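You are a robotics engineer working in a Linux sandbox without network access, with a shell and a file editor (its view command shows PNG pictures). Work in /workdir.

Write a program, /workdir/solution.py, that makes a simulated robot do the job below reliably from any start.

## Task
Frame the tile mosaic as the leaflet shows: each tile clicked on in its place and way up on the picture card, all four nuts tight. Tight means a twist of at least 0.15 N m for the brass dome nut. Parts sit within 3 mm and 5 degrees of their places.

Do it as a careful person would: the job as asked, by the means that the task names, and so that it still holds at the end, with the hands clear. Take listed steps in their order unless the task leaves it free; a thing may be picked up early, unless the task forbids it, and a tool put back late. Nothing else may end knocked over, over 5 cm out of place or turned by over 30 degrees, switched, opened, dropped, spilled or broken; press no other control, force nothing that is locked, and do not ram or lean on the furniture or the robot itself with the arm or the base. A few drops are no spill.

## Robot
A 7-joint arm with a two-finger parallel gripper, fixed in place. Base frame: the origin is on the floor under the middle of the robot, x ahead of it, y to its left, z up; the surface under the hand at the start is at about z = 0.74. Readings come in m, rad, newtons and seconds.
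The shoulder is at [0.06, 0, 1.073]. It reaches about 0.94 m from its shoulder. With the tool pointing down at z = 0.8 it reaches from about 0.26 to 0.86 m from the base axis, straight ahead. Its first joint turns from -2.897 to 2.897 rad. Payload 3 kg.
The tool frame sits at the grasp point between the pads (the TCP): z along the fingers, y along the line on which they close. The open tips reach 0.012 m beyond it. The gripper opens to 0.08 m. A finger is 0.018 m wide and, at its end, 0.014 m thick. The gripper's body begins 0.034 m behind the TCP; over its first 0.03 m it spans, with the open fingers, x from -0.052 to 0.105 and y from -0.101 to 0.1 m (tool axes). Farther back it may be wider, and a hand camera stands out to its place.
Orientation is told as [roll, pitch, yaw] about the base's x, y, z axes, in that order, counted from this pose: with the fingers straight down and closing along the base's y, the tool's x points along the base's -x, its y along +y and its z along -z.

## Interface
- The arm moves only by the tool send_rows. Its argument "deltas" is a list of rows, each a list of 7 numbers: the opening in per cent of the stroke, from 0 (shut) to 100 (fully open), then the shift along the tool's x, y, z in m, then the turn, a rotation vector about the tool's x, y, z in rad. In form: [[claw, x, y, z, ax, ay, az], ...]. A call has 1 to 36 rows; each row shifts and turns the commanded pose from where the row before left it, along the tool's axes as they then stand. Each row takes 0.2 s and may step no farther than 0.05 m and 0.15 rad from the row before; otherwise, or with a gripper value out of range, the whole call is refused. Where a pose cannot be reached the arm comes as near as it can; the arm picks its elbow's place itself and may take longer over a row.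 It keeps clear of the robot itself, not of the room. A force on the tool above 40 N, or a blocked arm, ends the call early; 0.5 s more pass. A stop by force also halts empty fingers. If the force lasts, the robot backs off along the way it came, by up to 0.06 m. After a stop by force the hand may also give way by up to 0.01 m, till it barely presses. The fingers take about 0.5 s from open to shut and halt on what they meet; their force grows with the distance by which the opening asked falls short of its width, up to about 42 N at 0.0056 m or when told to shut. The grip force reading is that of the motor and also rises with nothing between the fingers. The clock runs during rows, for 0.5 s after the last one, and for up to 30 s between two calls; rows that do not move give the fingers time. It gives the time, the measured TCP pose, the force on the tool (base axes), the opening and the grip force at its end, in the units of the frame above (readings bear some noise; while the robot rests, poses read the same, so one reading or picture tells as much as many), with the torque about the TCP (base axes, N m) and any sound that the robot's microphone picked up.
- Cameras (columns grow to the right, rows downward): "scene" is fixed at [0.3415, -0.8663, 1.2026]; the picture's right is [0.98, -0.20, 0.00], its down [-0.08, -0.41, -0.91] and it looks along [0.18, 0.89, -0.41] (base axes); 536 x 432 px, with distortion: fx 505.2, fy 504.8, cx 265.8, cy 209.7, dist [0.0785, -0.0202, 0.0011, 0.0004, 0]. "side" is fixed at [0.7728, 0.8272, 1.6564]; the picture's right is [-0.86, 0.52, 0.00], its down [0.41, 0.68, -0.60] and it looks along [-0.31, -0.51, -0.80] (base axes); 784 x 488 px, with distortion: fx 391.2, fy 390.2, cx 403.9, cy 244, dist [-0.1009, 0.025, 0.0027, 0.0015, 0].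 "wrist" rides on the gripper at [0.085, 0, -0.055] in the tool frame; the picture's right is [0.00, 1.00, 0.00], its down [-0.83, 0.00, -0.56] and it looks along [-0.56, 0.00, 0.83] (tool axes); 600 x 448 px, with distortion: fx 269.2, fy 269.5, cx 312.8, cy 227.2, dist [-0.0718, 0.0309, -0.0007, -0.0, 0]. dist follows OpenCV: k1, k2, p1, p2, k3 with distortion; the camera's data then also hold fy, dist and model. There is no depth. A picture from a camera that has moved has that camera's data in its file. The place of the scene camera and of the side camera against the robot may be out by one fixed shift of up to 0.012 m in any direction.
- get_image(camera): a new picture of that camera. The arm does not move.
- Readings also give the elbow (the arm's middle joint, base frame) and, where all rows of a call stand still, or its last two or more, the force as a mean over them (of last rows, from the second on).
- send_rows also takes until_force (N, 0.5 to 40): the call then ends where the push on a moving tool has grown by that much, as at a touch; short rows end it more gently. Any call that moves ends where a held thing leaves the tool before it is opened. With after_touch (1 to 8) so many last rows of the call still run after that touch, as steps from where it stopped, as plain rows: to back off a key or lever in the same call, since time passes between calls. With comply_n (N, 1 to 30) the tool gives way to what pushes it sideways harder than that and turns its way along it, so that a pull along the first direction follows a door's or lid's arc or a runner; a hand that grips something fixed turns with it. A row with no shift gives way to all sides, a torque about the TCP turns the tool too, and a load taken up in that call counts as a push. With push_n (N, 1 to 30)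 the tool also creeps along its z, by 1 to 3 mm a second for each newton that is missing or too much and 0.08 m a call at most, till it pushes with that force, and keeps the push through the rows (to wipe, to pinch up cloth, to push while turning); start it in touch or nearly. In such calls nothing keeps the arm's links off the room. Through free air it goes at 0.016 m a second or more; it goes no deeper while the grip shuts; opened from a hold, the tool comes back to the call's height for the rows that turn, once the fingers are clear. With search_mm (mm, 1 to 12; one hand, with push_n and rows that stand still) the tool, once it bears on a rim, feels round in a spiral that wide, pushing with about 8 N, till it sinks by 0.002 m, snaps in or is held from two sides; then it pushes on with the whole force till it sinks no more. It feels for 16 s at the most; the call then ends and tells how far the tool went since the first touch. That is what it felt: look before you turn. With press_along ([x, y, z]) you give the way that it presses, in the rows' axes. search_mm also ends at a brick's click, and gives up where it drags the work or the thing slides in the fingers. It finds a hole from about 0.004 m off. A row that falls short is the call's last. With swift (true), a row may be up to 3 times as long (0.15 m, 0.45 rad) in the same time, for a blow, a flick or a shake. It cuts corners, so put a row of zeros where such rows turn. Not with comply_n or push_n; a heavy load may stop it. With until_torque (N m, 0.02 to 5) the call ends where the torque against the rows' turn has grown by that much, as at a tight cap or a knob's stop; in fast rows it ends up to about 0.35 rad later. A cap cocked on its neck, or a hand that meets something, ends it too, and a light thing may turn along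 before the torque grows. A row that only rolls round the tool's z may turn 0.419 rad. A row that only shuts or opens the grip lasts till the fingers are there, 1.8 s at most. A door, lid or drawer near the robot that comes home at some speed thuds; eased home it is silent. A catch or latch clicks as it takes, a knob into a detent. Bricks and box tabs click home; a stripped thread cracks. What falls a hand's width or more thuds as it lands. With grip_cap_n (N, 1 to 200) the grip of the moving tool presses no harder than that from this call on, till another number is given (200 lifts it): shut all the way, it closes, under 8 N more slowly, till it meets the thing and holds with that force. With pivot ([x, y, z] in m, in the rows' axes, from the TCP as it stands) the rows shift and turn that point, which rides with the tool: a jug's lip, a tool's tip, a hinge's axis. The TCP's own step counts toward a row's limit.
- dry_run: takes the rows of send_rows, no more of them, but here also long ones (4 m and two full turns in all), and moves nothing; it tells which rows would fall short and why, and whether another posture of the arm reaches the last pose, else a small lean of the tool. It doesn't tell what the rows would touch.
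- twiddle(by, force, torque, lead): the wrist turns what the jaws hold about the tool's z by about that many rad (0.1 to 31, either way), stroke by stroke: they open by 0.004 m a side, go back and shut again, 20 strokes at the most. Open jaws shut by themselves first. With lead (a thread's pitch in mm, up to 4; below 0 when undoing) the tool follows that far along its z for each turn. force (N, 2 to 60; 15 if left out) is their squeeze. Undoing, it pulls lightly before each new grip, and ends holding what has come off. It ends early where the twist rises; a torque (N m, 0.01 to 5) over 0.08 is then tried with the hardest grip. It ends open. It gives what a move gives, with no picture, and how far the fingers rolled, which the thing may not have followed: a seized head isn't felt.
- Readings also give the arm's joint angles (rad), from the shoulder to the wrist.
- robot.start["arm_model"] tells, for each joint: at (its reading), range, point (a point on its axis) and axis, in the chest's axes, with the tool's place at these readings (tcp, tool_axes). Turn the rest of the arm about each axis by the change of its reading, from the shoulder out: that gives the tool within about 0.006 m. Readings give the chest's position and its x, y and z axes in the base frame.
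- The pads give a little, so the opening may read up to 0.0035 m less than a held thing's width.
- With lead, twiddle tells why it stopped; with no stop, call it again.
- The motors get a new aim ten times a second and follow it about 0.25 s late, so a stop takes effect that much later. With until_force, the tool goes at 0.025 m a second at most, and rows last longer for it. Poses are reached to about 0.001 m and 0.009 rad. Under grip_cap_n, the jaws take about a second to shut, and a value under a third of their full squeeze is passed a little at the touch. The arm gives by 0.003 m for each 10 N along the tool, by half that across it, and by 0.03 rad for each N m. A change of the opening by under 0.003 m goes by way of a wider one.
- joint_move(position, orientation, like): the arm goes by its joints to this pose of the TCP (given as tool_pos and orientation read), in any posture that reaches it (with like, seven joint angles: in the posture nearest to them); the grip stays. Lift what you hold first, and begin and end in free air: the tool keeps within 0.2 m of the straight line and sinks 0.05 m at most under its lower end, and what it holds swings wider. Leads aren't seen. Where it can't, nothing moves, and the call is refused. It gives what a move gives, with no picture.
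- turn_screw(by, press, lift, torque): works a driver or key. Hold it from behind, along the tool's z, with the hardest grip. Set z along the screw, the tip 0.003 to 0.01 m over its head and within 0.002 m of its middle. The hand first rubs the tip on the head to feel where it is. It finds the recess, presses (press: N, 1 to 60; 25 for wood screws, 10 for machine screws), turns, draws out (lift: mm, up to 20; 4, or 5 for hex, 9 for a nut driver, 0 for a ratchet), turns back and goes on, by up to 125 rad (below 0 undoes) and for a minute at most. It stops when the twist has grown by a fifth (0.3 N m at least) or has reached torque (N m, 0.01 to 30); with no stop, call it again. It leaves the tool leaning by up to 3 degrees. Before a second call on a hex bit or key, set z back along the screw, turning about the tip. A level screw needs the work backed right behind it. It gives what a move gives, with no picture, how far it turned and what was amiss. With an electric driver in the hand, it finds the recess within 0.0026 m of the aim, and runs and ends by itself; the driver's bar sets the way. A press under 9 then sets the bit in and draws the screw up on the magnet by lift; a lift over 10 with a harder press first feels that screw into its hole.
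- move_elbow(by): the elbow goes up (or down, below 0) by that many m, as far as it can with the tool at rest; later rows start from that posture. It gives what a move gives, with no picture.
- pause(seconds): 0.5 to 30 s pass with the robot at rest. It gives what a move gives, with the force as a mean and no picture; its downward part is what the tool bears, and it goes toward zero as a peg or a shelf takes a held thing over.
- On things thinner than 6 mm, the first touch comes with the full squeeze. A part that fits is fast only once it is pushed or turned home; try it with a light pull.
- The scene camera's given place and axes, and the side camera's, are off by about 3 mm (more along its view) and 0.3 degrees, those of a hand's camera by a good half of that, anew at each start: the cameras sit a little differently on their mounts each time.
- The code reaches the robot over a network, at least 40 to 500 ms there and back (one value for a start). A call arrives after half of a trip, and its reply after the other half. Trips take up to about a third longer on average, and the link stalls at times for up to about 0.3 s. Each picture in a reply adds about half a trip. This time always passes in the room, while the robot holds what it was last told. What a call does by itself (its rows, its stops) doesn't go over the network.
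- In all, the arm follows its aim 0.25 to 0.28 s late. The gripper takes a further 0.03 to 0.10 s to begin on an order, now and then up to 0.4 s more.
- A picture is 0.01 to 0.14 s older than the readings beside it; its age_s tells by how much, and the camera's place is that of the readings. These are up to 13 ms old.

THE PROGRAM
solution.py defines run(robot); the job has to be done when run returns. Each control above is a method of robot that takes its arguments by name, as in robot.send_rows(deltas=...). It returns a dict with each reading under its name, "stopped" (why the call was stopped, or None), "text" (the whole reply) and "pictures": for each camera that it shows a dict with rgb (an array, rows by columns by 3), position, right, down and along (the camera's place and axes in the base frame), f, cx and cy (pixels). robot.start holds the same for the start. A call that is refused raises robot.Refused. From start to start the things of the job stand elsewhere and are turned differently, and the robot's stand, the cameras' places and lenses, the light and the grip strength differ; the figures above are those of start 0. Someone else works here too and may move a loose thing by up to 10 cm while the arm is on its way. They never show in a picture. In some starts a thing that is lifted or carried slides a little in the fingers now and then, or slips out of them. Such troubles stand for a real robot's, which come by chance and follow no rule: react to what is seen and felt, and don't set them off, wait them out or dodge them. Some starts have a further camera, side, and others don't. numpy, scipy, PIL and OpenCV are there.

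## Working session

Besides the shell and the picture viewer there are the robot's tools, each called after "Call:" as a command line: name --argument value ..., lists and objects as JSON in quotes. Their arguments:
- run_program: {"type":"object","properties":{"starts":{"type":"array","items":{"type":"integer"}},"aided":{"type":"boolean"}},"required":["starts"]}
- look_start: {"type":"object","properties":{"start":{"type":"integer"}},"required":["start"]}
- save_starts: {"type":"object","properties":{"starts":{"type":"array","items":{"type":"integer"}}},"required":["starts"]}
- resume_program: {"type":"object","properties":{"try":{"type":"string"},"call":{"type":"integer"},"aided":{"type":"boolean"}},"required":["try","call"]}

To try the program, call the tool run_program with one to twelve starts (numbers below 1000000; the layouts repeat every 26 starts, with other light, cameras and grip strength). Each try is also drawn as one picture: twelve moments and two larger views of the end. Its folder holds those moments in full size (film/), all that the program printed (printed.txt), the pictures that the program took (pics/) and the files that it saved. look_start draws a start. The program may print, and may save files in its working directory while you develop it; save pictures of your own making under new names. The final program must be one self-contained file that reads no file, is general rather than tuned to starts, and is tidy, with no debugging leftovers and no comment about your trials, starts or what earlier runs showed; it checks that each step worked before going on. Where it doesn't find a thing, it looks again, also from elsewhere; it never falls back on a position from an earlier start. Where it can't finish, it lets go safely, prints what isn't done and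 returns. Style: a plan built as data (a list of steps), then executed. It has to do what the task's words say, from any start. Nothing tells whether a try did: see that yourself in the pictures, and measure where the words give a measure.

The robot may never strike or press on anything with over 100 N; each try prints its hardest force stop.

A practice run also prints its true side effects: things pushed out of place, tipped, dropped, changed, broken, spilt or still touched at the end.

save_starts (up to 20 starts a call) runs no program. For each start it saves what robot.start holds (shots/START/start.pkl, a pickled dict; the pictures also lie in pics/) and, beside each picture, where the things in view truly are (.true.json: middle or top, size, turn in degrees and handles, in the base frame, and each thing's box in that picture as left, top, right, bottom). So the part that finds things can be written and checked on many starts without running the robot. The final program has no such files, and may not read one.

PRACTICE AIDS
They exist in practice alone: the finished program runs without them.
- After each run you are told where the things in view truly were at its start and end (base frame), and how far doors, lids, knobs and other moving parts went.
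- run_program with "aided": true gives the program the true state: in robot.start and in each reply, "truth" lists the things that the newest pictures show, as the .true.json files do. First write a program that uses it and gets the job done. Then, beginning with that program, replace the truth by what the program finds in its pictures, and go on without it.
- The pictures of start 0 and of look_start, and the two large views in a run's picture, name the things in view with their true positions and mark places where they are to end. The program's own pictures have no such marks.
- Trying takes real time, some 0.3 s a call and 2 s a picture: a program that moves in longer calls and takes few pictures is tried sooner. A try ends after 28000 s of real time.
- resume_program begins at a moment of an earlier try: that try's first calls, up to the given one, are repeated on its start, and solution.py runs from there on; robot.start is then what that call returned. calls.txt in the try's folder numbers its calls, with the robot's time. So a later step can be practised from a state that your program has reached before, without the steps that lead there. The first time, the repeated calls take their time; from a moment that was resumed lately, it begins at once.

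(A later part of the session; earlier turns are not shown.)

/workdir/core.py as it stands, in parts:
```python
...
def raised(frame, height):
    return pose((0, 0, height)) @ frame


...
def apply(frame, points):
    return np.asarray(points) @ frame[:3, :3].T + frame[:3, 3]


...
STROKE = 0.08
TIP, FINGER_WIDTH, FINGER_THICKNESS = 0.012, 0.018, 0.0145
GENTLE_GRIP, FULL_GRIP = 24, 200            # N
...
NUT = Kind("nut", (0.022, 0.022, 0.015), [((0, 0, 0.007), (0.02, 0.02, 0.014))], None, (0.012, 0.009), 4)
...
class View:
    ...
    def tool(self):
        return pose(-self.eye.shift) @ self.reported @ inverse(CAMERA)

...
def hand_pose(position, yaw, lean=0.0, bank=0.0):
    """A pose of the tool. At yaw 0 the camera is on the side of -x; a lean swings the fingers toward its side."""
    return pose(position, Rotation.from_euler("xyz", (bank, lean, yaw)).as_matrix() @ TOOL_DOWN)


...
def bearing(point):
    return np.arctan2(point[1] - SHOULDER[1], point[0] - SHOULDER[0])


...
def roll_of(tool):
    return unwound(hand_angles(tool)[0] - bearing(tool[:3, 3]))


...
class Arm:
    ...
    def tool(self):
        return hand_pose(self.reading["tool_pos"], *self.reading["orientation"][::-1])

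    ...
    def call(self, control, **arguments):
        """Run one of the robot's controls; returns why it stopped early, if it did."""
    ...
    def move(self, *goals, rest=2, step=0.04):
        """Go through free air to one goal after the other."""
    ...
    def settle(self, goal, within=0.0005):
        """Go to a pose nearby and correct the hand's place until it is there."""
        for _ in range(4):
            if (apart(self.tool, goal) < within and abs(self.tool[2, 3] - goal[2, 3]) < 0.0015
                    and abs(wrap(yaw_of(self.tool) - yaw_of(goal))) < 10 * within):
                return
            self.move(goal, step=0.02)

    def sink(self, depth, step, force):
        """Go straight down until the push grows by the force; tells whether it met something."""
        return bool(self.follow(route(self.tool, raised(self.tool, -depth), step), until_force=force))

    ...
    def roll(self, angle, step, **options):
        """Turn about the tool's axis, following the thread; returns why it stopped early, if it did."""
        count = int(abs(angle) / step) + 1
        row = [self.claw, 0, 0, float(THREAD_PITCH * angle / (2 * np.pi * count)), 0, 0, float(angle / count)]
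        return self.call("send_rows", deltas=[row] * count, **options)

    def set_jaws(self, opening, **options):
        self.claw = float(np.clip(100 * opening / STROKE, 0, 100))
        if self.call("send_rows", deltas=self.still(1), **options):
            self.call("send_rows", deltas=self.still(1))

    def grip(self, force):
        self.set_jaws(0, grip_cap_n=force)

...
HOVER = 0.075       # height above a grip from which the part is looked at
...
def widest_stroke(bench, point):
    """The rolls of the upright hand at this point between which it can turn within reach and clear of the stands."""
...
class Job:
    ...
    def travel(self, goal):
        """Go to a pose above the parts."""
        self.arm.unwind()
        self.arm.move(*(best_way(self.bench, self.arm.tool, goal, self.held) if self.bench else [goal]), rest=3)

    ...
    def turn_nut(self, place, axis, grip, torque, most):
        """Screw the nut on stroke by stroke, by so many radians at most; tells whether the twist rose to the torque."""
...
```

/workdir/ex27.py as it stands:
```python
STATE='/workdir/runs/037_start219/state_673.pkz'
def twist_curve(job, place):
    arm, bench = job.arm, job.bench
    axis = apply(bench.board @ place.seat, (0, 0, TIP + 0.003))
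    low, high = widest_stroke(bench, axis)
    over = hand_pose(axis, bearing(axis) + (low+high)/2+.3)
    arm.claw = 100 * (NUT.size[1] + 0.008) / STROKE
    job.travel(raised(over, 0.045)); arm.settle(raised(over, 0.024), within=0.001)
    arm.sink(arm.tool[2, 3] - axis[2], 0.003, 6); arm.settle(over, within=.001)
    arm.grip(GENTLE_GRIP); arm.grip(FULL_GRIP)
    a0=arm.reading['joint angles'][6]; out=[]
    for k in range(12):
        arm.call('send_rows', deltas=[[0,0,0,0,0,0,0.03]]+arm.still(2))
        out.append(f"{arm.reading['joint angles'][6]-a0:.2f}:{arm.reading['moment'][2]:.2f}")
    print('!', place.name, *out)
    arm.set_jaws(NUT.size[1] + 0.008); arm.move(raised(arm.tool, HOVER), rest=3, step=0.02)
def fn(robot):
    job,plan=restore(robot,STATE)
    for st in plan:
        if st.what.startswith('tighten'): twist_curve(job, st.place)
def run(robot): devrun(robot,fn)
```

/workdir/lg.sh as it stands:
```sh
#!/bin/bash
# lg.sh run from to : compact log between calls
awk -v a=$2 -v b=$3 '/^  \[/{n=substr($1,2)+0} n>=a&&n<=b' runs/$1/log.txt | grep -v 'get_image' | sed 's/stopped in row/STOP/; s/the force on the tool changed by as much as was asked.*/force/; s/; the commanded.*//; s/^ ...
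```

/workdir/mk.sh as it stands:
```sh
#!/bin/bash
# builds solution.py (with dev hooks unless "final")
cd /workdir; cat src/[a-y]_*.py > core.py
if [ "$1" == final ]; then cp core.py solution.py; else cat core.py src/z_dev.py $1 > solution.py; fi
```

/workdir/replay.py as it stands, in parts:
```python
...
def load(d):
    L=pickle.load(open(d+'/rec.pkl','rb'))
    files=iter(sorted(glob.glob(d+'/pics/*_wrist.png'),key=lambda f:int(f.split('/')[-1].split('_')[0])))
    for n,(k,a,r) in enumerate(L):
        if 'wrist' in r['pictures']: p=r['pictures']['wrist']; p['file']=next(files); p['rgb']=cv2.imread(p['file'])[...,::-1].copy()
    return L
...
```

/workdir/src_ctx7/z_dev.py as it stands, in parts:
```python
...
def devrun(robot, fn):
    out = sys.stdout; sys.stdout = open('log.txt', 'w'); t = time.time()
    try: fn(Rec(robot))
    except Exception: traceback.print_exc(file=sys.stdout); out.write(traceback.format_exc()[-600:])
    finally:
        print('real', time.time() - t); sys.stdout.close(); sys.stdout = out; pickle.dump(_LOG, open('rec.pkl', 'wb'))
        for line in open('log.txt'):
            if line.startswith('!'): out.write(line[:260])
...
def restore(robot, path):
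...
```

```bash
cd /workdir && cat > ex26.py <<'E'
def true_nut(job, axis):
    r=job.arm.robot.get_image(camera='wrist')
    c=[t for t in r.get('truth',[]) if 'nut' in t['name'] and np.hypot(t['centre'][0]-axis[0],t['centre'][1]-axis[1])<.02]
    return (c[0]['yaw'],c[0]['centre'][2]) if c else (np.nan,np.nan)
def twist_curve(job, place):
    arm, bench = job.arm, job.bench
    axis = apply(bench.board @ place.seat, (0, 0, TIP + 0.003))
    low, high = widest_stroke(bench, axis)
    over = hand_pose(axis, bearing(axis) + (low+high)/2)
    arm.claw = 100 * (NUT.size[1] + 0.008) / STROKE
    job.travel(raised(over, 0.045)); y0,z0=true_nut(job,axis); arm.settle(raised(over, 0.024), within=0.001)
    arm.sink(arm.tool[2, 3] - axis[2], 0.003, 6); arm.settle(over, within=.001)
    rel=lambda: (y0-true_nut(job,axis)[0]+180)%360-180
    arm.grip(GENTLE_GRIP); arm.grip(FULL_GRIP)
    arm.roll(-1.3,.15); arm.set_jaws(NUT.size[1] + 0.008); out=[f'y0 {y0} z {z0} undone {rel():.0f} |']
    arm.grip(GENTLE_GRIP)
    for k in range(16):
        arm.call('send_rows', deltas=[[0,0,0,0,0,0,0.08]])
        m=arm.reading['moment'][2]; out.append(f"{rel():.0f}:{m:.2f}")
    arm.set_jaws(NUT.size[1] + 0.008)
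    print('!', place.name[4:], *out); out=[]
    for thr,most in ((.2,20),(.3,1.5),(.3,1.5)):
        s=job.turn_nut(place, axis, FULL_GRIP, thr, most); out.append(f'{thr} {s} {rel():.0f}')
    arm.settle(over, within=.001)
    print('!', *out)
    arm.move(raised(arm.tool, HOVER), rest=3, step=0.02)
def fn(robot):
    job,plan=restore(robot,STATE)
    for st in plan:
        if st.what.startswith('tighten'): twist_curve(job, st.place)
def run(robot): devrun(robot,fn)
E
(echo "STATE='/workdir/runs/037_start219/state_673.pkz'"; cat ex26.py) > ex27.py; ./mk.sh ex27.py
```

```text
(no output)
```

Call:
resume_program --try "037_start219" --call 673 --aided true

```text
start 219: the program ran to its end; ended at 1889 s after 261 calls; force stops 0; side effects: none; picture: runs/040_start219/film.png
truly, at the start (base frame, m): long frame rail middle [0.321, -0.192, 0.75], turned -134.0 degrees; short frame rail middle [0.713, -0.212, 0.75], turned 49.0 degrees; long frame rail middle [0.328, -0.28, 0.75], turned -139.0 degrees; short frame rail middle [0.271, -0.533, 0.75], turned 136.0 degrees; brass dome nut middle [0.623, 0.076, 0.747], turned 142.0 degrees; brass dome nut middle [0.688, 0.117, 0.747], turned -64.0 degrees; brass dome nut middle [0.288, -0.655, 0.747], turned 89.0 degrees; brass dome nut middle [0.027, -0.522, 0.747], turned -51.0 degrees; red poured tile middle [0.12, -0.517, 0.746], turned 125.0 degrees; orange poured tile middle [0.688, -0.124, 0.746], turned -154.0 degrees; yellow poured tile middle [0.252, -0.806, 0.746], turned -169.0 degrees; green poured tile middle [0.529, -0.108, 0.746], turned 96.0 degrees; teal poured tile middle [0.867, -0.013, 0.746], turned -131.0 degrees; purple poured tile middle [0.207, -0.696, 0.746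], turned -13.0 degrees; pink poured tile middle [0.769, -0.058, 0.746], turned 77.0 degrees; white poured tile middle [0.061, -0.436, 0.746], turned -69.0 degrees
truly, at the end (base frame, m): long frame rail middle [0.503, -0.43, 0.762], turned -134.0 degrees; short frame rail middle [0.571, -0.239, 0.762], turned -44.0 degrees; long frame rail middle [0.381, -0.311, 0.762], turned -134.0 degrees; short frame rail middle [0.313, -0.502, 0.762], turned 136.0 degrees; brass dome nut middle [0.511, -0.18, 0.779], turned 95.0 degrees; brass dome nut middle [0.632, -0.299, 0.779], turned -125.0 degrees; brass dome nut middle [0.374, -0.562, 0.779], turned 53.0 degrees; brass dome nut middle [0.253, -0.443, 0.779], turned -50.0 degrees; red poured tile middle [0.558, -0.3, 0.764], turned -134.0 degrees; orange poured tile middle [0.512, -0.347, 0.764], turned -134.0 degrees; yellow poured tile middle [0.466, -0.394, 0.764], turned -134.0 degrees; green poured tile middle [0.42, -0.441, 0.764], turned -134.0 degrees; teal poured tile middle [0.374, -0.488, 0.764], turned -134.0 degrees; purple poured tile middle [0.511, -0.253, 0.764], turned -135.0 degrees; pink poured tile middle [0.465, -0.301, 0.764], turned -134.0 degrees; white poured tile middle [0.419, -0.348, 0.764], turned -135.0 degrees
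! bottom left nut y0 95.0 z 0.779 undone -1 | -1:0.07 -1:0.08 -1:0.05 -1:0.19 -1:0.13 -1:0.13 -1:0.07 -1:0.09 -1:0.04 -1:0.13 -1:0.21 -1:0.15 -1:0.08 -1:0.03 -1:0.05 -1:0.03
! 0.2 True -1 0.3 False 0 0.3 False 0
! top right nut y0 53.0 z 0.779 undone 0 | 0:0.14 0:0.09 0:0.03 0:-0.02 0:0.24 0:0.14 0:0.14 0:0.08 0:0.07 0:-0.02 0:0.02 0:0.11 0:0.07 0:0.15 0:0.04 0:0.03
! 0.2 True 0 0.3 True 0 0.3 True 0
! bottom right nut y0 -49.0 z 0.779 undone -56 | -52:0.01 -47:0.02 -43:0.05 -39:-0.01 -35:0.07 -30:0.04 -26:0.07 -22:0.06 -17:0.05 -13:0.12 -8:0.15 -6:0.17 -6:0.13 -6:0.08 -6:0.06 -6:0.08
! 0.2 True -6 0.3 True 0 0.3 True 1
! top left nut y0 -126.0 z 0.779 undone -67 | -63:-0.02 -58:0.03 -54:0.00 -49:0.05 -44:0.05 -40:0.07 -35:0.04 -31:0.04 -26:0.07 -22:-0.01 -17:0.02 -13:0.15 -10:0.12 -7:0.15 -6:0.15 -6:0.14
! 0.2 True -5 0.3 True -2 0.3 True -1
```

```bash
cd /workdir; python3 - <<'E'
import pickle,glob,numpy as np
out=[]
for d in sorted(glob.glob('/workdir/runs/03[5-8]_*')):
    try: L=pickle.load(open(d+'/rec.pkl','rb'))
    except Exception: continue
    g=[r['grip_force'] for k,a,r in L if a.get('grip_cap_n')==200 and r['width']>.015]
    if g: out.append((round(float(np.median(g)),1),d[-3:]))
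print(sorted(out))
E
sed -n 1,100p src/a_base.py >/dev/null; grep -n "class Part" -A45 src/a_base.py; grep -n "^TILE\|^NUT\|^LONG_RAIL\|^SHORT_RAIL\|^def sides" -A3 src/a_base.py | head -50; cat ed.py; cat drops.py | head -30
```

```text
[(20.9, '209'), (21.1, '228'), (21.1, '230'), (22.1, '222'), (22.9, '211'), (23.0, '134'), (24.9, '210'), (25.0, '232'), (25.8, '213'), (28.6, '212'), (28.8, '227'), (29.7, '139'), (29.8, '139'), (30.5, '217'), (30.6, '233'), (31.4, '216'), (32.2, '219'), (32.2, '223'), (32.3, '215'), (34.1, '229'), (34.3, '214'), (35.2, '145'), (36.3, '150'), (37.1, '231'), (38.0, '208'), (40.2, '137'), (42.5, '221'), (42.5, '225'), (42.6, '220'), (42.8, '148')]
197:class Part:
198-    """A part, its pose, how well a picture bore that out and, for a tile, its cell on the card."""
199-    kind: Kind
200-    pose: np.ndarray
201-    quality: float = 1.0
202-    cell: int = None
203-
204-    def moved(self, frame):
205-        return Part(self.kind, frame @ self.pose, self.quality, self.cell)
206-
207-    def footprint(self, margin=0.0):
208-        """Points spread over its underside, made wider by the margin."""
209-        halves = np.array(self.kind.size[:2]) / 2 + margin
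210-        return apply(self.pose, lattice(*(np.linspace(-half, half, int(half / 0.005) + 2) for half in halves), [0]))
211-
212-    def core(self):
213-        """Points that lie deeper inside it than it is ever measured amiss."""
214-        centre, size = self.kind.blocks[0]
215-        halves = np.array(size) / 2 - 0.005
216-        return apply(self.pose, centre + lattice(*(np.linspace(-half, half, int(half / 0.003) + 2) for half in halves)))
217-
218-    def solid(self):
219-        return [(self.pose @ pose(centre), np.array(size) / 2) for centre, size in self.kind.blocks]
220-
221-    def corners(self):
222-        if self.kind is NUT:
223-            return apply(self.pose, NUT_SKIN[::6])
224-        x, y, z = self.kind.size
225-        return apply(self.pose, lattice([-x / 2, x / 2], [-y / 2, y / 2], [0, z]))
226-
227-    def turned(self, turn):
228-        """The part turned about its middle by a rotation vector in its own axes."""
229-        middle = pose((0, 0, self.kind.size[2] / 2))
230-        return Part(self.kind, self.pose @ middle @ pose(turn=turn) @ inverse(middle), self.quality, self.cell)
231-
232-    def middle(self):
233-        return apply(self.pose, (0, 0, self.kind.size[2] / 2))
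234-
235-
236-@dataclass(eq=False)
237-class Place:
238-    """Where a part belongs, in the board's frame, and how far above that it first meets its stud or bolts."""
239-    name: str
240-    kind: Kind
241-    seat: np.ndarray
242-    lead: float
111:TILE_SIDE, TILE_HEIGHT = 0.05, 0.012
112-RAIL_WIDTH, RAIL_HEIGHT, HOLE_RADIUS = 0.022, 0.02, 0.004
113:NUT_PROFILE = [(0.0105, 0), (0.0109, 0.0004)] + [(0.0109 * np.cos(a), 0.01 + 0.005 * np.sin(a))
114-                                                 for a in np.linspace(0, np.pi / 2, 7)]
115-THREAD_PITCH, THREAD_LENGTH = 0.001, 0.006
116-
--
183:TILE_SIZE = (TILE_SIDE, TILE_SIDE, TILE_HEIGHT)
184:TILE = Kind("tile", TILE_SIZE, [((0, 0, TILE_HEIGHT / 2), TILE_SIZE)], block_edges(TILE_SIZE, 0.003), (0.008, 0.0045), 10)
185:LONG_RAIL = rail_kind("long rail", BOARD_SIZE[0], laps_low=True)
186:SHORT_RAIL = rail_kind("short rail", BOARD_SIZE[1], laps_low=False)
187-RAILS = (LONG_RAIL, SHORT_RAIL)
188:NUT = Kind("nut", (0.022, 0.022, 0.015), [((0, 0, 0.007), (0.02, 0.02, 0.014))], None, (0.012, 0.009), 4)
189:NUT_SKIN = np.array([(r * np.cos(a), r * np.sin(a), z) for r, z in NUT_PROFILE
190-                     for a in np.linspace(0, 2 * np.pi, 72, endpoint=False)])
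191-KINDS = (LONG_RAIL, SHORT_RAIL, TILE, NUT)
192-BOARD_EDGES = block_edges(BOARD_SIZE, 0.008)
--
254:def sides(kind):
255-    """The turns, from a part's own axes, at which it shows the jaws the same width."""
256-    count = {TILE: 4, NUT: 18}.get(kind, 2)
257-    return np.arange(count) * 2 * np.pi / count
def sub(f,a,b,n=1):
    p='/workdir/src/'+f+'.py'; s=open(p).read(); assert s.count(a)==n,(f,s.count(a),a[:60]); open(p,'w').write(s.replace(a,b))
def between(f,a,b,new):
    p='/workdir/src/'+f+'.py'; s=open(p).read(); assert s.count(a)==1,(f,s.count(a),a); i=s.index(a); j=s.index(b,i+1) if b else len(s); open(p,'w').write(s[:i]+new+s[j:])
from core import *
from replay import load
import glob,gzip,pickle
def state(path):
    s=pickle.load(gzip.open(path)); eye=Eye(); vars(eye).update(s['eye'])
    kinds={k.name:k for k in KINDS}; places={st.place.name:st.place for st in build_plan() if st.place}
    b=Bench(s['bench']['frame']); vars(b).update(s['bench']); b.matcher=TileMatcher(s['matcher'])
    b.loose=[Part(kinds[k],p,1,c) for k,p,c in s['loose']]
    b.fitted={places[n]:Part(kinds[k],p,1,c) for n,(k,p,c) in s['fitted'].items()}
    return eye,b,places
NAMES=['red','orange','yellow','green','teal','purple','pink','white','blue','black']
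def drops(pattern='runs/016_start*'):
    for d in sorted(glob.glob(pattern)):
        L=None
        for l in open(d+'/log.txt'):
            if l.startswith('DROP'):
                L=L or load(d); f=l.split(); n0,n1=int(f[1]),int(f[2]); eye,b,places=state(f'{d}/state_{n0}.pkz'); place=places[' '.join(f[3:-3])]
                views=[eye.view(L[n][2]['pictures']['wrist'],L[n-1][2]) for n in range(n0,n1+1) if 'wrist' in L[n][2]['pictures']]
                at=apply(b.frame,(float(f[-2]),float(f[-1]),0))
                key=NAMES[place.cell] if place.kind is TILE else place.kind.name.split()[0]
                T=[t for t in L[n1][2]['truth'] if key in t['name']]
                t=min(T,key=lambda t:np.linalg.norm(t['centre']-at),default=None)
                yield f'{d[-7:]}:{n0}',b,place,views,at,t
if __name__=='__main__':
    ims=[]
    for name,b,place,views,at,t in drops():
        print(len(ims),name,place.kind.name,place.cell,len(views),None if t is None else (np.round(apply(inverse(b.frame),t['centre'])*1e3).tolist(),t['tilt'],'moved',round(np.hypot(*(t['centre']-at)[:2])*1e3)))
        c=np.array(t['centre']) if t else at+(0,0,.02); v=views[1]; x,y=v.project(c); h=130 if place.kind in RAILS else 60
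        im=cv2.resize(cv2.getRectSubPix(np.uint8(v.rgb),(2*h,2*h),(float(x),float(y))),(170,170),interpolation=cv2.INTER_CUBIC)
        cv2.putText(im,str(len(ims)),(3,14),0,.5,(255,255,0)); ims.append(im)
```

```bash
cd /workdir; grep "^STEP tighten" runs/037_start209/log.txt runs/038_start228/log.txt runs/037_start230/log.txt; N=$(grep "^STEP put on the top right" runs/037_start209/log.txt | head -1| awk '{print $NF}'); ./lg.sh 037_start209 $((N-26)) $N 200 | cut -c1-190
```

```text
runs/037_start209/log.txt:STEP tighten the bottom left nut 399
runs/037_start209/log.txt:STEP tighten the top right nut 468
runs/037_start209/log.txt:STEP tighten the bottom right nut 541
runs/037_start209/log.txt:STEP tighten the top left nut 648
runs/038_start228/log.txt:STEP tighten the bottom left nut 454
runs/038_start228/log.txt:STEP tighten the top right nut 527
runs/038_start228/log.txt:STEP tighten the bottom right nut 749
runs/038_start228/log.txt:STEP tighten the top left nut 819
runs/037_start230/log.txt:STEP tighten the bottom left nut 302
runs/037_start230/log.txt:STEP tighten the top right nut 373
runs/037_start230/log.txt:STEP tighten the bottom right nut 450
runs/037_start230/log.txt:STEP tighten the top left nut 527
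[427] n=13 claw=30.0 sum=[ 0.   0.  -0.8] | t 982.2 [0.4405 0.2816 0.7872] [-0.002 -0.005 -2.307] F [-1.0 0.4 0.2] M [0.05 0.01 -0.03] w 0.0303  
[428] grip_cap_n=24 n=1 claw=0.0 sum=[0. 0. 0.] | t 983.4 [0.4401 0.2824 0.787] [-0.003 -0.005 -2.314] F [-1.12 1.2 -0.15] M [0.03 -0.02 0.01] w 0.0211  
[429] until_torque=0.1 n=18 claw=0.0 sum=[0.  0.  0.8] | t 988.0 [0.4412 0.2828 0.7865] [-0.002 0.007 -1.136] F [-2.2 3.1 0.5] M [0.03 -0.02 0.03] w 0.0211  
[430] n=1 claw=30.0 sum=[0. 0. 0.] | t 989.6 [0.4412 0.2828 0.7865] [-0.002 0.007 -1.141] F [-0.39 -0.05 -0.33] M [-0.03 -0.01 0.02] w 0.0297  
[431] n=13 claw=30.0 sum=[ 0.   0.  -0.8] | t 993.1 [0.4416 0.2809 0.7898] [-0.002 -0.007 -2.302] F [0.1 -0.5 -0.1] M [-0.01 0.05 -0.02] w 0.0297  
[432] n=3 claw=30.0 sum=[ 0.4 -1.8  3.2] | t 994.5 [0.4403 0.2832 0.7868] [-0.003 0.002 -2.314] F [-0.13 0.14 -0.26] M [0.02 -0.01 0.01] w 0.0297  
[433] grip_cap_n=24 n=1 claw=0.0 sum=[0. 0. 0.] | t 995.8 [0.4404 0.2831 0.7868] [-0.003 0.002 -2.314] F [0.15 -0.26 0.09] M [0.04 0.01 0.0] w 0.0214  
[434] until_torque=0.1 n=18 claw=0.0 sum=[0.  0.  0.8] | t 1000.2 [0.4399 0.2824 0.7861] [0.003 0.004 -1.136] F [-0.7 0.0 -0.1] M [0.02 0.05 -0.04] w 0.021  
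[435] n=1 claw=30.0 sum=[0. 0. 0.] | t 1001.7 [0.44 0.2824 0.7861] [0.004 0.004 -1.133] F [-0.05 0.0 0.01] M [0.0 0.01 0.02] w 0.0301  
[436] n=13 claw=30.0 sum=[ 0.   0.  -0.8] | t 1005.2 [0.4398 0.2825 0.7868] [0.0 0.007 -2.306] F [-0.2 -0.7 -0.4] M [0.05 -0.04 -0.02] w 0.0301  
[437] grip_cap_n=24 n=1 claw=0.0 sum=[0. 0. 0.] | t 1006.4 [0.4398 0.2825 0.7868] [-0.001 0.007 -2.314] F [-0.01 0.2 0.27] M [-0.02 0.01 0.02] w 0.0212  
[438] until_torque=0.1 n=18 claw=0.0 sum=[0.  0.  0.8] | t 1009.1 [0.4402 0.2834 0.7866] [0.0 -0.007 1.633] F [-0.5 2.0 0.6] M [-0.04 -0.01 0.02] w 0.0212 STOP 10: the torque grew by the amo
[439] n=1 claw=30.0 sum=[0. 0. 0.] | t 1010.3 [0.4402 0.2833 0.7866] [0.0 -0.007 1.633] F [-0.02 0.07 0.04] M [0.02 -0.01 0.01] w 0.03  
[440] n=6 claw=30.0 sum=[ 0.   0.  -0.4] | t 1012.4 [0.4389 0.2836 0.7872] [0.002 0.005 -2.3] F [-0.3 -0.6 -0.8] M [0.02 -0.02 0.0] w 0.03  
[441] n=3 claw=30.0 sum=[0.2 2.  0.6] | t 1013.8 [0.4418 0.2811 0.7866] [-0.003 -0.003 -2.325] F [0.02 0.11 -0.12] M [-0.02 0.04 0.02] w 0.03  
[442] n=3 claw=30.0 sum=[ 0.1 -1.8 -0. ] | t 1015.2 [0.441 0.283 0.7867] [-0.003 0.005 -2.316] F [-0.04 -0.1 -0.13] M [-0.01 -0.02 -0.05] w 0.03  
[443] grip_cap_n=24 n=1 claw=0.0 sum=[0. 0. 0.] | t 1016.5 [0.4409 0.2833 0.7869] [-0.007 0.005 -2.316] F [-0.28 0.71 0.62] M [0.05 0.1 0.02] w 0.0212  
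[444] grip_cap_n=200 n=1 claw=0.0 sum=[0. 0. 0.] | t 1017.5 [0.4409 0.2833 0.7869] [-0.007 0.005 -2.316] F [-0.64 1.32 0.61] M [0.06 0.11 -0.06] w 0.0213  
[445] until_torque=0.2 n=35 claw=0.0 sum=[0.  0.  0.8] | t 1019.9 [0.4412 0.2831 0.7872] [0.0 0.007 -2.915] F [-1.4 0.1 0.4] M [-0.03 0.01 -0.12] w 0.0209 STOP 5: the torque grew by the amou
[446] n=1 claw=30.0 sum=[0. 0. 0.] | t 1021.1 [0.4413 0.2831 0.7872] [0.0 0.007 -2.913] F [0.13 0.24 0.02] M [-0.02 0.04 -0.02] w 0.0296  
[447] n=2 claw=30.0 sum=[ 0.   0.  -0.1] | t 1022.4 [0.4413 0.2825 0.7868] [0.003 0.005 -2.307] F [0.1 -0.4 0.7] M [-0.03 -0.01 -0.01] w 0.0296  
[448] grip_cap_n=24 n=1 claw=0.0 sum=[0. 0. 0.] | t 1023.6 [0.4409 0.2833 0.7871] [0.004 0.007 -2.313] F [-0.9 1.73 0.82] M [0.04 0.08 -0.05] w 0.0208  
[449] grip_cap_n=200 n=1 claw=0.0 sum=[0. 0. 0.] | t 1024.6 [0.4409 0.2833 0.7871] [0.004 0.007 -2.313] F [-1.05 2.16 1.59] M [-0.02 -0.08 -0.07] w 0.0208  
[450] until_torque=0.3 n=11 claw=0.0 sum=[0.  0.  0.2] | t 1028.5 [0.4415 0.2826 0.7873] [-0.001 0.005 2.471] F [0.9 -2.3 3.3] M [0.01 -0.01 0.08] w 0.0214  
[451] n=1 claw=30.0 sum=[0. 0. 0.] | t 1029.7 [0.4406 0.2833 0.7861] [-0.001 0.005 2.471] F [0.51 -0.73 0.92] M [0.0 -0.03 0.01] w 0.0301  
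[452] n=7 claw=30.0 sum=[  0.4  -0.1 -75. ] | t 1031.9 [0.4401 0.2838 0.8617] [-0.001 0.005 2.471] F [0.01 -0.04 0.01] M [-0.03 0.05 0.01] w 0.0301  
confirm the bottom left nut 0.96 [-0.6104  0.3952 -0.0913] [ 0.7201  0.6503 -0.0581]
STEP put on the top right nut 453
grasp the top right nut True None 0.0 [ 0.366  -0.4197  0.7547] [0.8696 0.     0.    ] 0.039999999999999994
```

```bash
cd /workdir && ./lg.sh 037_start230 335 360 200 | grep -E "until_torque|claw=30.0 sum=\[0. 0. 0.\]" | cut -c1-190; cat > ex26.py <<'E'
def true_nut(job, axis):
    r=job.arm.robot.get_image(camera='wrist')
    c=[t for t in r.get('truth',[]) if 'nut' in t['name'] and np.hypot(t['centre'][0]-axis[0],t['centre'][1]-axis[1])<.02]
    return c[0]['yaw'] if c else np.nan
class Rig:
    def __init__(s, robot):
        s.job,plan=restore(robot,STATE); s.place=next(st.place for st in plan if st.what==STEP); s.arm=s.job.arm
        s.axis=apply(s.job.bench.board @ s.place.seat, (0, 0, TIP + 0.003)); s.low,s.high=widest_stroke(s.job.bench,s.axis)
        s.last=true_nut(s.job,s.axis); s.total=0; s.arm.claw=100*(NUT.size[1] + 0.008)/STROKE
    def yaw(s):
        y=true_nut(s.job,s.axis); s.total+=(s.last-y+120)%360-120; s.last=y; return s.total
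    def regrip(s,dz=0,off=0):
        a=s.arm; a.set_jaws(NUT.size[1] + 0.008); a.roll(roll_of(a.tool)-s.high+off,.4); a.settle(raised(hand_pose(s.axis,bearing(s.axis)+s.high-off),dz),within=.001); a.grip(GENTLE_GRIP); a.grip(FULL_GRIP)
E
cat > ex28.py <<'E'
def fn(robot):
    R=Rig(robot); arm=R.arm
    R.regrip(); out=[]; hist=[]
    for k in range(80):
        if roll_of(arm.tool)<R.low+.1: R.regrip()
        arm.call('send_rows', deltas=[[0,0,0,0,0,0,0.08]])
        m=arm.reading['moment'][2]; hist.append(R.yaw()); out.append(f"{hist[-1]:.0f}:{m:.2f}")
        if len(hist)>8 and hist[-1]-hist[-8]<1: break
    print('!', *out[-26:]); out=[]
    arm.set_jaws(NUT.size[1] + 0.008)
    for thr,most in ((.2,20),(.3,1.5),(.3,1.5)):
        s=R.job.turn_nut(R.place, R.axis, FULL_GRIP, thr, most); out.append(f'{thr} {s} {R.yaw():.0f}')
    print('! ladder', *out); out=[]
    for step in (.15,.3,.3,.41,.41):
        R.regrip(); arm.roll(3,step); out.append(f'{step} {R.yaw():.0f}')
    print('! speeds', *out); out=[]
    R.regrip(); arm.set_jaws(NUT.size[1] + 0.008)
    for tq in (.15,.2,.25):
        r=robot.twiddle(by=3,force=60,torque=tq,lead=1); arm.reading=r
        print('! tw',tq,R.yaw(),r['stopped'],[l for l in r['text'].split('\n') if not l.startswith(('t:','tool_pos','orient','force','moment','width','joint','elbow','chest','grip','truth'))])
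def run(robot): devrun(robot,fn)
E
(echo "STATE='/workdir/runs/037_start230/state_302.pkz'; STEP='tighten the bottom left nut'"; cat ex26.py ex28.py) > ex27.py; ./mk.sh ex27.py
```

```text
[335] n=1 claw=30.0 sum=[0. 0. 0.] | t 682.0 [0.5463 -0.1461 0.7875] [0.0 0.002 -2.065] F [-0.14 0.01 -0.75] M [-0.01 -0.02 0.01] w 0.0304  
[339] until_torque=0.1 n=18 claw=0.0 sum=[0.  0.  0.8] | t 692.1 [0.5468 -0.1453 0.786] [0.001 0.003 -2.074] F [-0.4 0.6 0.1] M [-0.06 -0.04 -0.01] w 0.0215  
[340] n=1 claw=30.0 sum=[0. 0. 0.] | t 693.2 [0.5468 -0.1453 0.786] [0.002 0.003 -2.07] F [-0.07 -0.04 0.07] M [-0.03 0.0 -0.03] w 0.0301  
[345] until_torque=0.1 n=18 claw=0.0 sum=[0.  0.  0.8] | t 703.0 [0.5472 -0.1452 0.7864] [0.003 0.005 0.534] F [0.1 0.1 0.8] M [-0.06 -0.07 0.0] w 0.0209 STOP 10: the torque grew by the amou
[346] n=1 claw=30.0 sum=[0. 0. 0.] | t 704.2 [0.5472 -0.1452 0.7864] [0.003 0.003 0.534] F [-0.46 0.07 0.2] M [0.01 -0.02 0.03] w 0.0302  
[350] until_torque=0.2 n=35 claw=0.0 sum=[0.  0.  0.8] | t 711.7 [0.5466 -0.1461 0.7871] [-0.002 -0.002 1.878] F [-0.9 -0.7 -0.3] M [0.04 -0.08 0.0] w 0.021 STOP 10: the torque grew by the a
[351] n=1 claw=30.0 sum=[0. 0. 0.] | t 712.8 [0.5465 -0.1461 0.7871] [-0.002 -0.002 1.887] F [-0.07 0.04 -0.17] M [0.04 -0.03 0.0] w 0.0295  
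[355] until_torque=0.3 n=11 claw=0.0 sum=[0.  0.  0.2] | t 720.2 [0.5467 -0.1472 0.7871] [-0.002 0.0 1.538] F [-0.4 -0.1 -0.2] M [0.0 -0.1 0.1] w 0.0213  
[356] n=1 claw=30.0 sum=[0. 0. 0.] | t 721.3 [0.5467 -0.1472 0.7871] [-0.002 0.0 1.538] F [-0.38 0.0 0.3] M [-0.02 -0.01 0.03] w 0.0302  
```

Call:
resume_program --try "037_start230" --call 340 --aided true

```text
start 230: the program ran to its end; ended at 894 s after 193 calls; force stops 0; side effects: none; picture: runs/041_start230/film.png
truly, at the start (base frame, m): long frame rail middle [0.361, -0.128, 0.75], turned -134.0 degrees; short frame rail middle [0.621, -0.143, 0.75], turned -43.0 degrees; long frame rail middle [0.361, -0.251, 0.75], turned -138.0 degrees; short frame rail middle [0.322, -0.518, 0.75], turned -39.0 degrees; brass dome nut middle [0.657, 0.037, 0.747], turned -133.0 degrees; brass dome nut middle [0.529, -0.048, 0.747], turned 164.0 degrees; brass dome nut middle [0.312, -0.644, 0.747], turned -153.0 degrees; brass dome nut middle [0.097, -0.387, 0.747], turned -11.0 degrees; red poured tile middle [0.122, -0.591, 0.746], turned -110.0 degrees; orange poured tile middle [0.715, -0.121, 0.746], turned 32.0 degrees; yellow poured tile middle [0.276, -0.576, 0.746], turned -53.0 degrees; green poured tile middle [0.629, -0.022, 0.746], turned 39.0 degrees; teal poured tile middle [0.809, -0.032, 0.746], turned -41.0 degrees; purple poured tile middle [0.223, -0.704, 0.746], turned 25.0 degrees; pink poured tile middle [0.802, 0.109, 0.746], turned -164.0 degrees; white poured tile middle [0.161, -0.43, 0.746], turned 136.0 degrees
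truly, at the end (base frame, m): long frame rail middle [0.536, -0.397, 0.762], turned -135.0 degrees; short frame rail middle [0.607, -0.207, 0.763], turned -45.0 degrees; long frame rail middle [0.416, -0.276, 0.762], turned -135.0 degrees; short frame rail middle [0.346, -0.467, 0.762], turned -45.0 degrees; brass dome nut middle [0.657, 0.037, 0.747], turned -133.0 degrees; brass dome nut middle [0.548, -0.146, 0.779], turned 107.0 degrees; brass dome nut middle [0.312, -0.644, 0.747], turned -153.0 degrees; brass dome nut middle [0.097, -0.387, 0.747], turned -11.0 degrees; red poured tile middle [0.594, -0.267, 0.764], turned -135.0 degrees; orange poured tile middle [0.547, -0.313, 0.764], turned -136.0 degrees; yellow poured tile middle [0.5, -0.36, 0.764], turned -135.0 degrees; green poured tile middle [0.453, -0.406, 0.764], turned -135.0 degrees; teal poured tile middle [0.406, -0.453, 0.764], turned -135.0 degrees; purple poured tile middle [0.547, -0.22, 0.764], turned -135.0 degrees; pink poured tile middle [0.5, -0.266, 0.764], turned -135.0 degrees; white poured tile middle [0.453, -0.313, 0.764], turned -136.0 degrees
! 144:0.13 144:0.05 144:0.02 144:0.15 144:0.19 145:0.12 145:0.10 145:0.10 145:0.06 145:0.02 145:0.19 146:0.17 146:0.11 146:0.10 146:0.11 146:0.04 146:0.00 146:0.15 147:0.20 147:0.18 147:0.11 147:0.04 147:0.04 147:0.08 147:0.16 147:0.17
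! ladder 0.2 True 147 0.3 False 148 0.3 False 148
! speeds 0.15 152 0.3 153 0.3 153 0.41 160 0.41 162
! tw 0.15 162.0 the twist at the wrist rose to the torque asked for ['mean force: [-0.11, -0.02, -0.05]', 'fingers rolled: 0.367', 'strokes: 2', 'stopped: the twist at the wrist rose to the torque asked for']
! tw 0.2 162.0 the twist at the wrist rose to the torque asked for ['mean force: [-0.09, -0.03, 0.03]', 'fingers rolled: 0.035', 'strokes: 2', 'stopped: the twist at the wrist rose to the torque asked for']
! tw 0.25 163.0 None ['mean force: [0.24, 0.62, 0.2]', 'fingers rolled: 3.002', 'strokes: 2']
```

```bash
cd /workdir; cat > t61.py <<'E'
import pickle,sys,numpy as np
L=pickle.load(open(f'runs/{sys.argv[1]}/rec.pkl','rb')); last=None; tot=0; m=None; out=[]
for k,a,r in L[1:]:
    if 'moment' in r and k!='get_image': m=r['moment'][2]; w=r['width']; j=r['joint angles'][6]
    if k=='get_image':
        c=[t for t in r['truth'] if 'nut' in t['name'] and t['centre'][2]>.77]
        if not c: continue
        y=c[0]['yaw']; tot+=0 if last is None else (last-y+120)%360-120; last=y
        if m is not None: out.append(f'{tot:.0f}:{m:.2f}')
print(*out); print(c)
E
python3 t61.py 041_start230; grep -A3 "twid" runs/041_start230/log.txt | cut -c1-260
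```

```text
4:-0.04 8:-0.03 13:0.00 18:-0.04 22:-0.03 27:-0.01 31:-0.05 36:-0.03 40:0.01 45:0.01 49:-0.03 54:-0.01 58:0.01 63:-0.03 67:0.00 72:-0.02 77:0.03 81:-0.02 86:-0.03 90:0.00 95:-0.05 99:-0.01 104:-0.05 108:-0.02 113:0.03 117:0.05 122:0.05 124:0.02 126:0.04 129:0.07 133:0.12 137:0.11 140:0.16 142:0.22 143:0.10 143:0.08 144:0.13 144:0.05 144:0.02 144:0.15 144:0.19 145:0.12 145:0.10 145:0.10 145:0.06 145:0.02 145:0.19 146:0.17 146:0.11 146:0.10 146:0.11 146:0.04 146:0.00 146:0.15 147:0.20 147:0.18 147:0.11 147:0.04 147:0.04 147:0.08 147:0.16 147:0.17 147:0.00 148:0.00 148:-0.02 152:0.04 153:0.07 153:0.10 160:0.07 162:0.06 162:-0.01 162:0.00 163:0.01
[{'name': 'brass dome nut', 'centre': [0.548, -0.146, 0.779], 'size': [0.022, 0.022, 0.015], 'yaw': 107.0, 'tilt': 0, 'foot_top_z': [0.772, 0.787]}]
  [188] twid by=3 force=60 torque=0.15 lead=1 | t 871.8 [0.5474, -0.1458, 0.7862] [0.0, -0.002, 2.632] F [-0.11, -0.02, -0.05] M [-0.01, -0.01, -0.01] w 0.034 the twist at the wrist rose to the torque asked for {'fingers rolled': 0.367, 'strokes': 2}
  [189] get_image
! tw 0.15 162.0 the twist at the wrist rose to the torque asked for ['mean force: [-0.11, -0.02, -0.05]', 'fingers rolled: 0.367', 'strokes: 2', 'stopped: the twist at the wrist rose to the torque asked for']
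  [190] twid by=3 force=60 torque=0.2 lead=1 | t 883.8 [0.5473, -0.1458, 0.7861] [0.0, -0.002, 2.627] F [-0.09, -0.03, 0.03] M [-0.01, 0.0, 0.0] w 0.0329 the twist at the wrist rose to the torque asked for {'fingers rolled': 0.035, 'strokes': 2}
  [191] get_image
! tw 0.2 162.0 the twist at the wrist rose to the torque asked for ['mean force: [-0.09, -0.03, 0.03]', 'fingers rolled: 0.035', 'strokes: 2', 'stopped: the twist at the wrist rose to the torque asked for']
  [192] twid by=3 force=60 torque=0.25 lead=1 | t 893.3 [0.5472, -0.1469, 0.7856] [-0.002, 0.004, -0.375] F [0.24, 0.62, 0.2] M [-0.02, -0.01, 0.01] w 0.033  {'fingers rolled': 3.002, 'strokes': 2}
  [193] get_image
! tw 0.25 163.0 None ['mean force: [0.24, 0.62, 0.2]', 'fingers rolled: 3.002', 'strokes: 2']
real 355.7031648159027
```

```bash
cd /workdir; N=$(grep "^STEP tighten" runs/037_start220/log.txt | head -1| awk '{print $NF}'); echo $N; ./lg.sh 037_start220 $((N+30)) $((N+70)) 200 | grep -E "until_torque|claw=30.0 sum=\[0. 0. 0.\]" | cut -c1-190 | head -12
```

```text
322
[354] until_torque=0.1 n=18 claw=0.0 sum=[0.  0.  0.8] | t 707.8 [0.2164 0.5488 0.7858] [0.002 0.002 -0.485] F [-0.6 0.6 -0.2] M [-0.01 0.0 0.0] w 0.0211  
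[355] n=1 claw=30.0 sum=[0. 0. 0.] | t 708.7 [0.2165 0.5488 0.7857] [0.002 0.002 -0.485] F [0.09 0.17 0.05] M [0.0 0.01 0.04] w 0.0301  
[358] until_torque=0.1 n=18 claw=0.0 sum=[0.  0.  0.8] | t 717.6 [0.2173 0.5482 0.7862] [0.002 0.0 -0.478] F [1.7 -3.0 0.5] M [0.0 -0.02 0.03] w 0.0212  
[359] n=1 claw=30.0 sum=[0. 0. 0.] | t 718.9 [0.2162 0.5489 0.7859] [0.002 0.0 -0.471] F [0.23 -0.23 0.04] M [0.0 0.02 0.01] w 0.0305  
[364] until_torque=0.1 n=18 claw=0.0 sum=[0.  0.  0.8] | t 728.5 [0.216 0.5485 0.786] [0.0 -0.005 1.942] F [-1.1 1.4 -0.5] M [-0.03 0.0 0.0] w 0.0213 STOP 11: the torque grew by the amount a
[365] n=1 claw=30.0 sum=[0. 0. 0.] | t 729.5 [0.216 0.5486 0.7861] [0.0 -0.007 1.942] F [0.31 0.13 -0.17] M [-0.02 0.0 0.0] w 0.0299  
[369] until_torque=0.2 n=35 claw=0.0 sum=[0.  0.  0.8] | t 734.8 [0.2161 0.5479 0.7865] [-0.003 0.007 -1.829] F [-0.6 -0.1 0.2] M [0.01 0.01 0.03] w 0.0209 STOP 3: the torque grew by the amo
[370] n=1 claw=30.0 sum=[0. 0. 0.] | t 735.7 [0.2161 0.5478 0.7867] [-0.001 0.007 -1.827] F [-0.01 -0.08 0.01] M [0.01 -0.01 -0.03] w 0.0296  
[374] until_torque=0.3 n=11 claw=0.0 sum=[0.  0.  0.2] | t 740.3 [0.2159 0.5485 0.7874] [-0.002 0.011 -1.939] F [-1.0 0.9 0.5] M [0.14 0.13 -0.08] w 0.0206 STOP 3: the torque grew by the amo
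[375] n=1 claw=30.0 sum=[0. 0. 0.] | t 741.3 [0.216 0.5485 0.7874] [-0.002 0.011 -1.939] F [0.17 0.12 0.26] M [0.0 -0.02 0.02] w 0.0305  
```

```bash
cd /workdir && cat > ex28.py <<'E'
def fn(robot):
    R=Rig(robot); arm=R.arm; out=[]
    R.regrip(); arm.roll(1.8,.15); out.append(f'{R.yaw():.0f}')
    for k in range(40):
        arm.call('send_rows', deltas=[[0,0,0,0,0,0,0.06]])
        m=arm.reading['moment'][2]; out.append(f"{R.yaw():.0f}:{m:.2f}")
    print('!', *out[:26]); print('!', *out[26:]); out=[]
    arm.set_jaws(NUT.size[1] + 0.008)
    for thr,most in ((.2,20),(.3,1.5),(.3,1.5)):
        s=R.job.turn_nut(R.place, R.axis, FULL_GRIP, thr, most); out.append(f'{thr} {s} {R.yaw():.0f}')
    print('! ladder', *out); out=[]
    for step in (.15,.3,.41,.41,.41,.41):
        R.regrip(); s=arm.roll(3,step); out.append(f'{step} {R.yaw():.0f} {s} {arm.reading.get("heard")}')
    print('! speeds', *out); out=[]
    R.regrip(); arm.set_jaws(NUT.size[1] + 0.008)
    for tq in (.3,.45,.6,1.0):
        r=robot.twiddle(by=3,force=60,torque=tq,lead=1); arm.reading=r
        print('! tw',tq,R.yaw(),r['stopped'],r.get('heard'))
    arm.move(raised(arm.tool, HOVER), rest=3, step=0.02)
def run(robot): devrun(robot,fn)
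E
(echo "STATE='/workdir/runs/037_start220/state_322.pkz'; STEP='tighten the bottom left nut'"; cat ex26.py ex28.py) > ex27.py; ./mk.sh ex27.py
```

```text
(no output)
```

Call:
resume_program --try "037_start220" --call 359 --aided true

```text
start 220: the program ran to its end; ended at 905 s after 162 calls; force stops 0; side effects: none; picture: runs/042_start220/film.png
truly, at the start (base frame, m): long frame rail middle [0.27, 0.32, 0.75], turned -46.0 degrees; short frame rail middle [0.229, 0.637, 0.75], turned 45.0 degrees; long frame rail middle [0.298, 0.383, 0.75], turned -46.0 degrees; short frame rail middle [0.604, 0.302, 0.75], turned 46.0 degrees; brass dome nut middle [0.123, 0.535, 0.747], turned -3.0 degrees; brass dome nut middle [0.036, 0.646, 0.747], turned 112.0 degrees; brass dome nut middle [0.472, 0.103, 0.747], turned -116.0 degrees; brass dome nut middle [0.699, 0.22, 0.747], turned -79.0 degrees; red poured tile middle [0.669, 0.271, 0.746], turned 36.0 degrees; orange poured tile middle [0.186, 0.766, 0.746], turned 20.0 degrees; yellow poured tile middle [0.623, 0.098, 0.746], turned 13.0 degrees; green poured tile middle [-0.014, 0.579, 0.746], turned 29.0 degrees; teal poured tile middle [0.126, 0.695, 0.746], turned -109.0 degrees; purple poured tile middle [0.62, -0.01, 0.746], turned -40.0 degrees; pink poured tile middle [0.106, 0.818, 0.746], turned -68.0 degrees; white poured tile middle [0.56, 0.031, 0.746], turned 53.0 degrees
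truly, at the end (base frame, m): long frame rail middle [0.467, 0.537, 0.762], turned -46.0 degrees; short frame rail middle [0.277, 0.608, 0.763], turned 44.0 degrees; long frame rail middle [0.346, 0.417, 0.762], turned -46.0 degrees; short frame rail middle [0.535, 0.346, 0.762], turned 45.0 degrees; brass dome nut middle [0.217, 0.549, 0.779], turned -96.0 degrees; brass dome nut middle [0.036, 0.646, 0.747], turned 112.0 degrees; brass dome nut middle [0.472, 0.103, 0.747], turned -116.0 degrees; brass dome nut middle [0.699, 0.22, 0.747], turned -79.0 degrees; red poured tile middle [0.337, 0.595, 0.764], turned -46.0 degrees; orange poured tile middle [0.384, 0.547, 0.764], turned -46.0 degrees; yellow poured tile middle [0.43, 0.5, 0.764], turned -45.0 degrees; green poured tile middle [0.476, 0.453, 0.764], turned -45.0 degrees; teal poured tile middle [0.522, 0.406, 0.764], turned -46.0 degrees; purple poured tile middle [0.29, 0.548, 0.764], turned -45.0 degrees; pink poured tile middle [0.337, 0.501, 0.764], turned -46.0 degrees; white poured tile middle [0.383, 0.454, 0.764], turned -45.0 degrees
! 102 105:0.01 108:-0.01 111:0.02 115:0.02 118:0.04 122:0.05 125:0.00 128:0.03 132:0.09 135:0.05 138:0.00 139:0.01 140:0.08 144:0.07 146:0.14 149:0.16 151:0.14 154:0.08 156:0.21 159:0.27 162:0.33 165:0.34 167:0.35 167:0.32 167:0.20
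! 167:0.22 167:0.12 167:0.10 167:0.05 167:0.18 168:0.23 168:0.43 168:0.39 168:0.21 168:0.24 169:0.21 169:0.07 169:0.00 169:0.17 169:0.23
! ladder 0.2 True 169 0.3 True 171 0.3 True 171
! speeds 0.15 173 None None 0.3 177 None None 0.41 180 None None 0.41 182 None None 0.41 183 None None 0.41 184 None None
! tw 0.3 184.0 the twist at the wrist rose to the torque asked for None
! tw 0.45 185.0 None None
! tw 0.6 185.0 None None
! tw 1.0 186.0 None None
```

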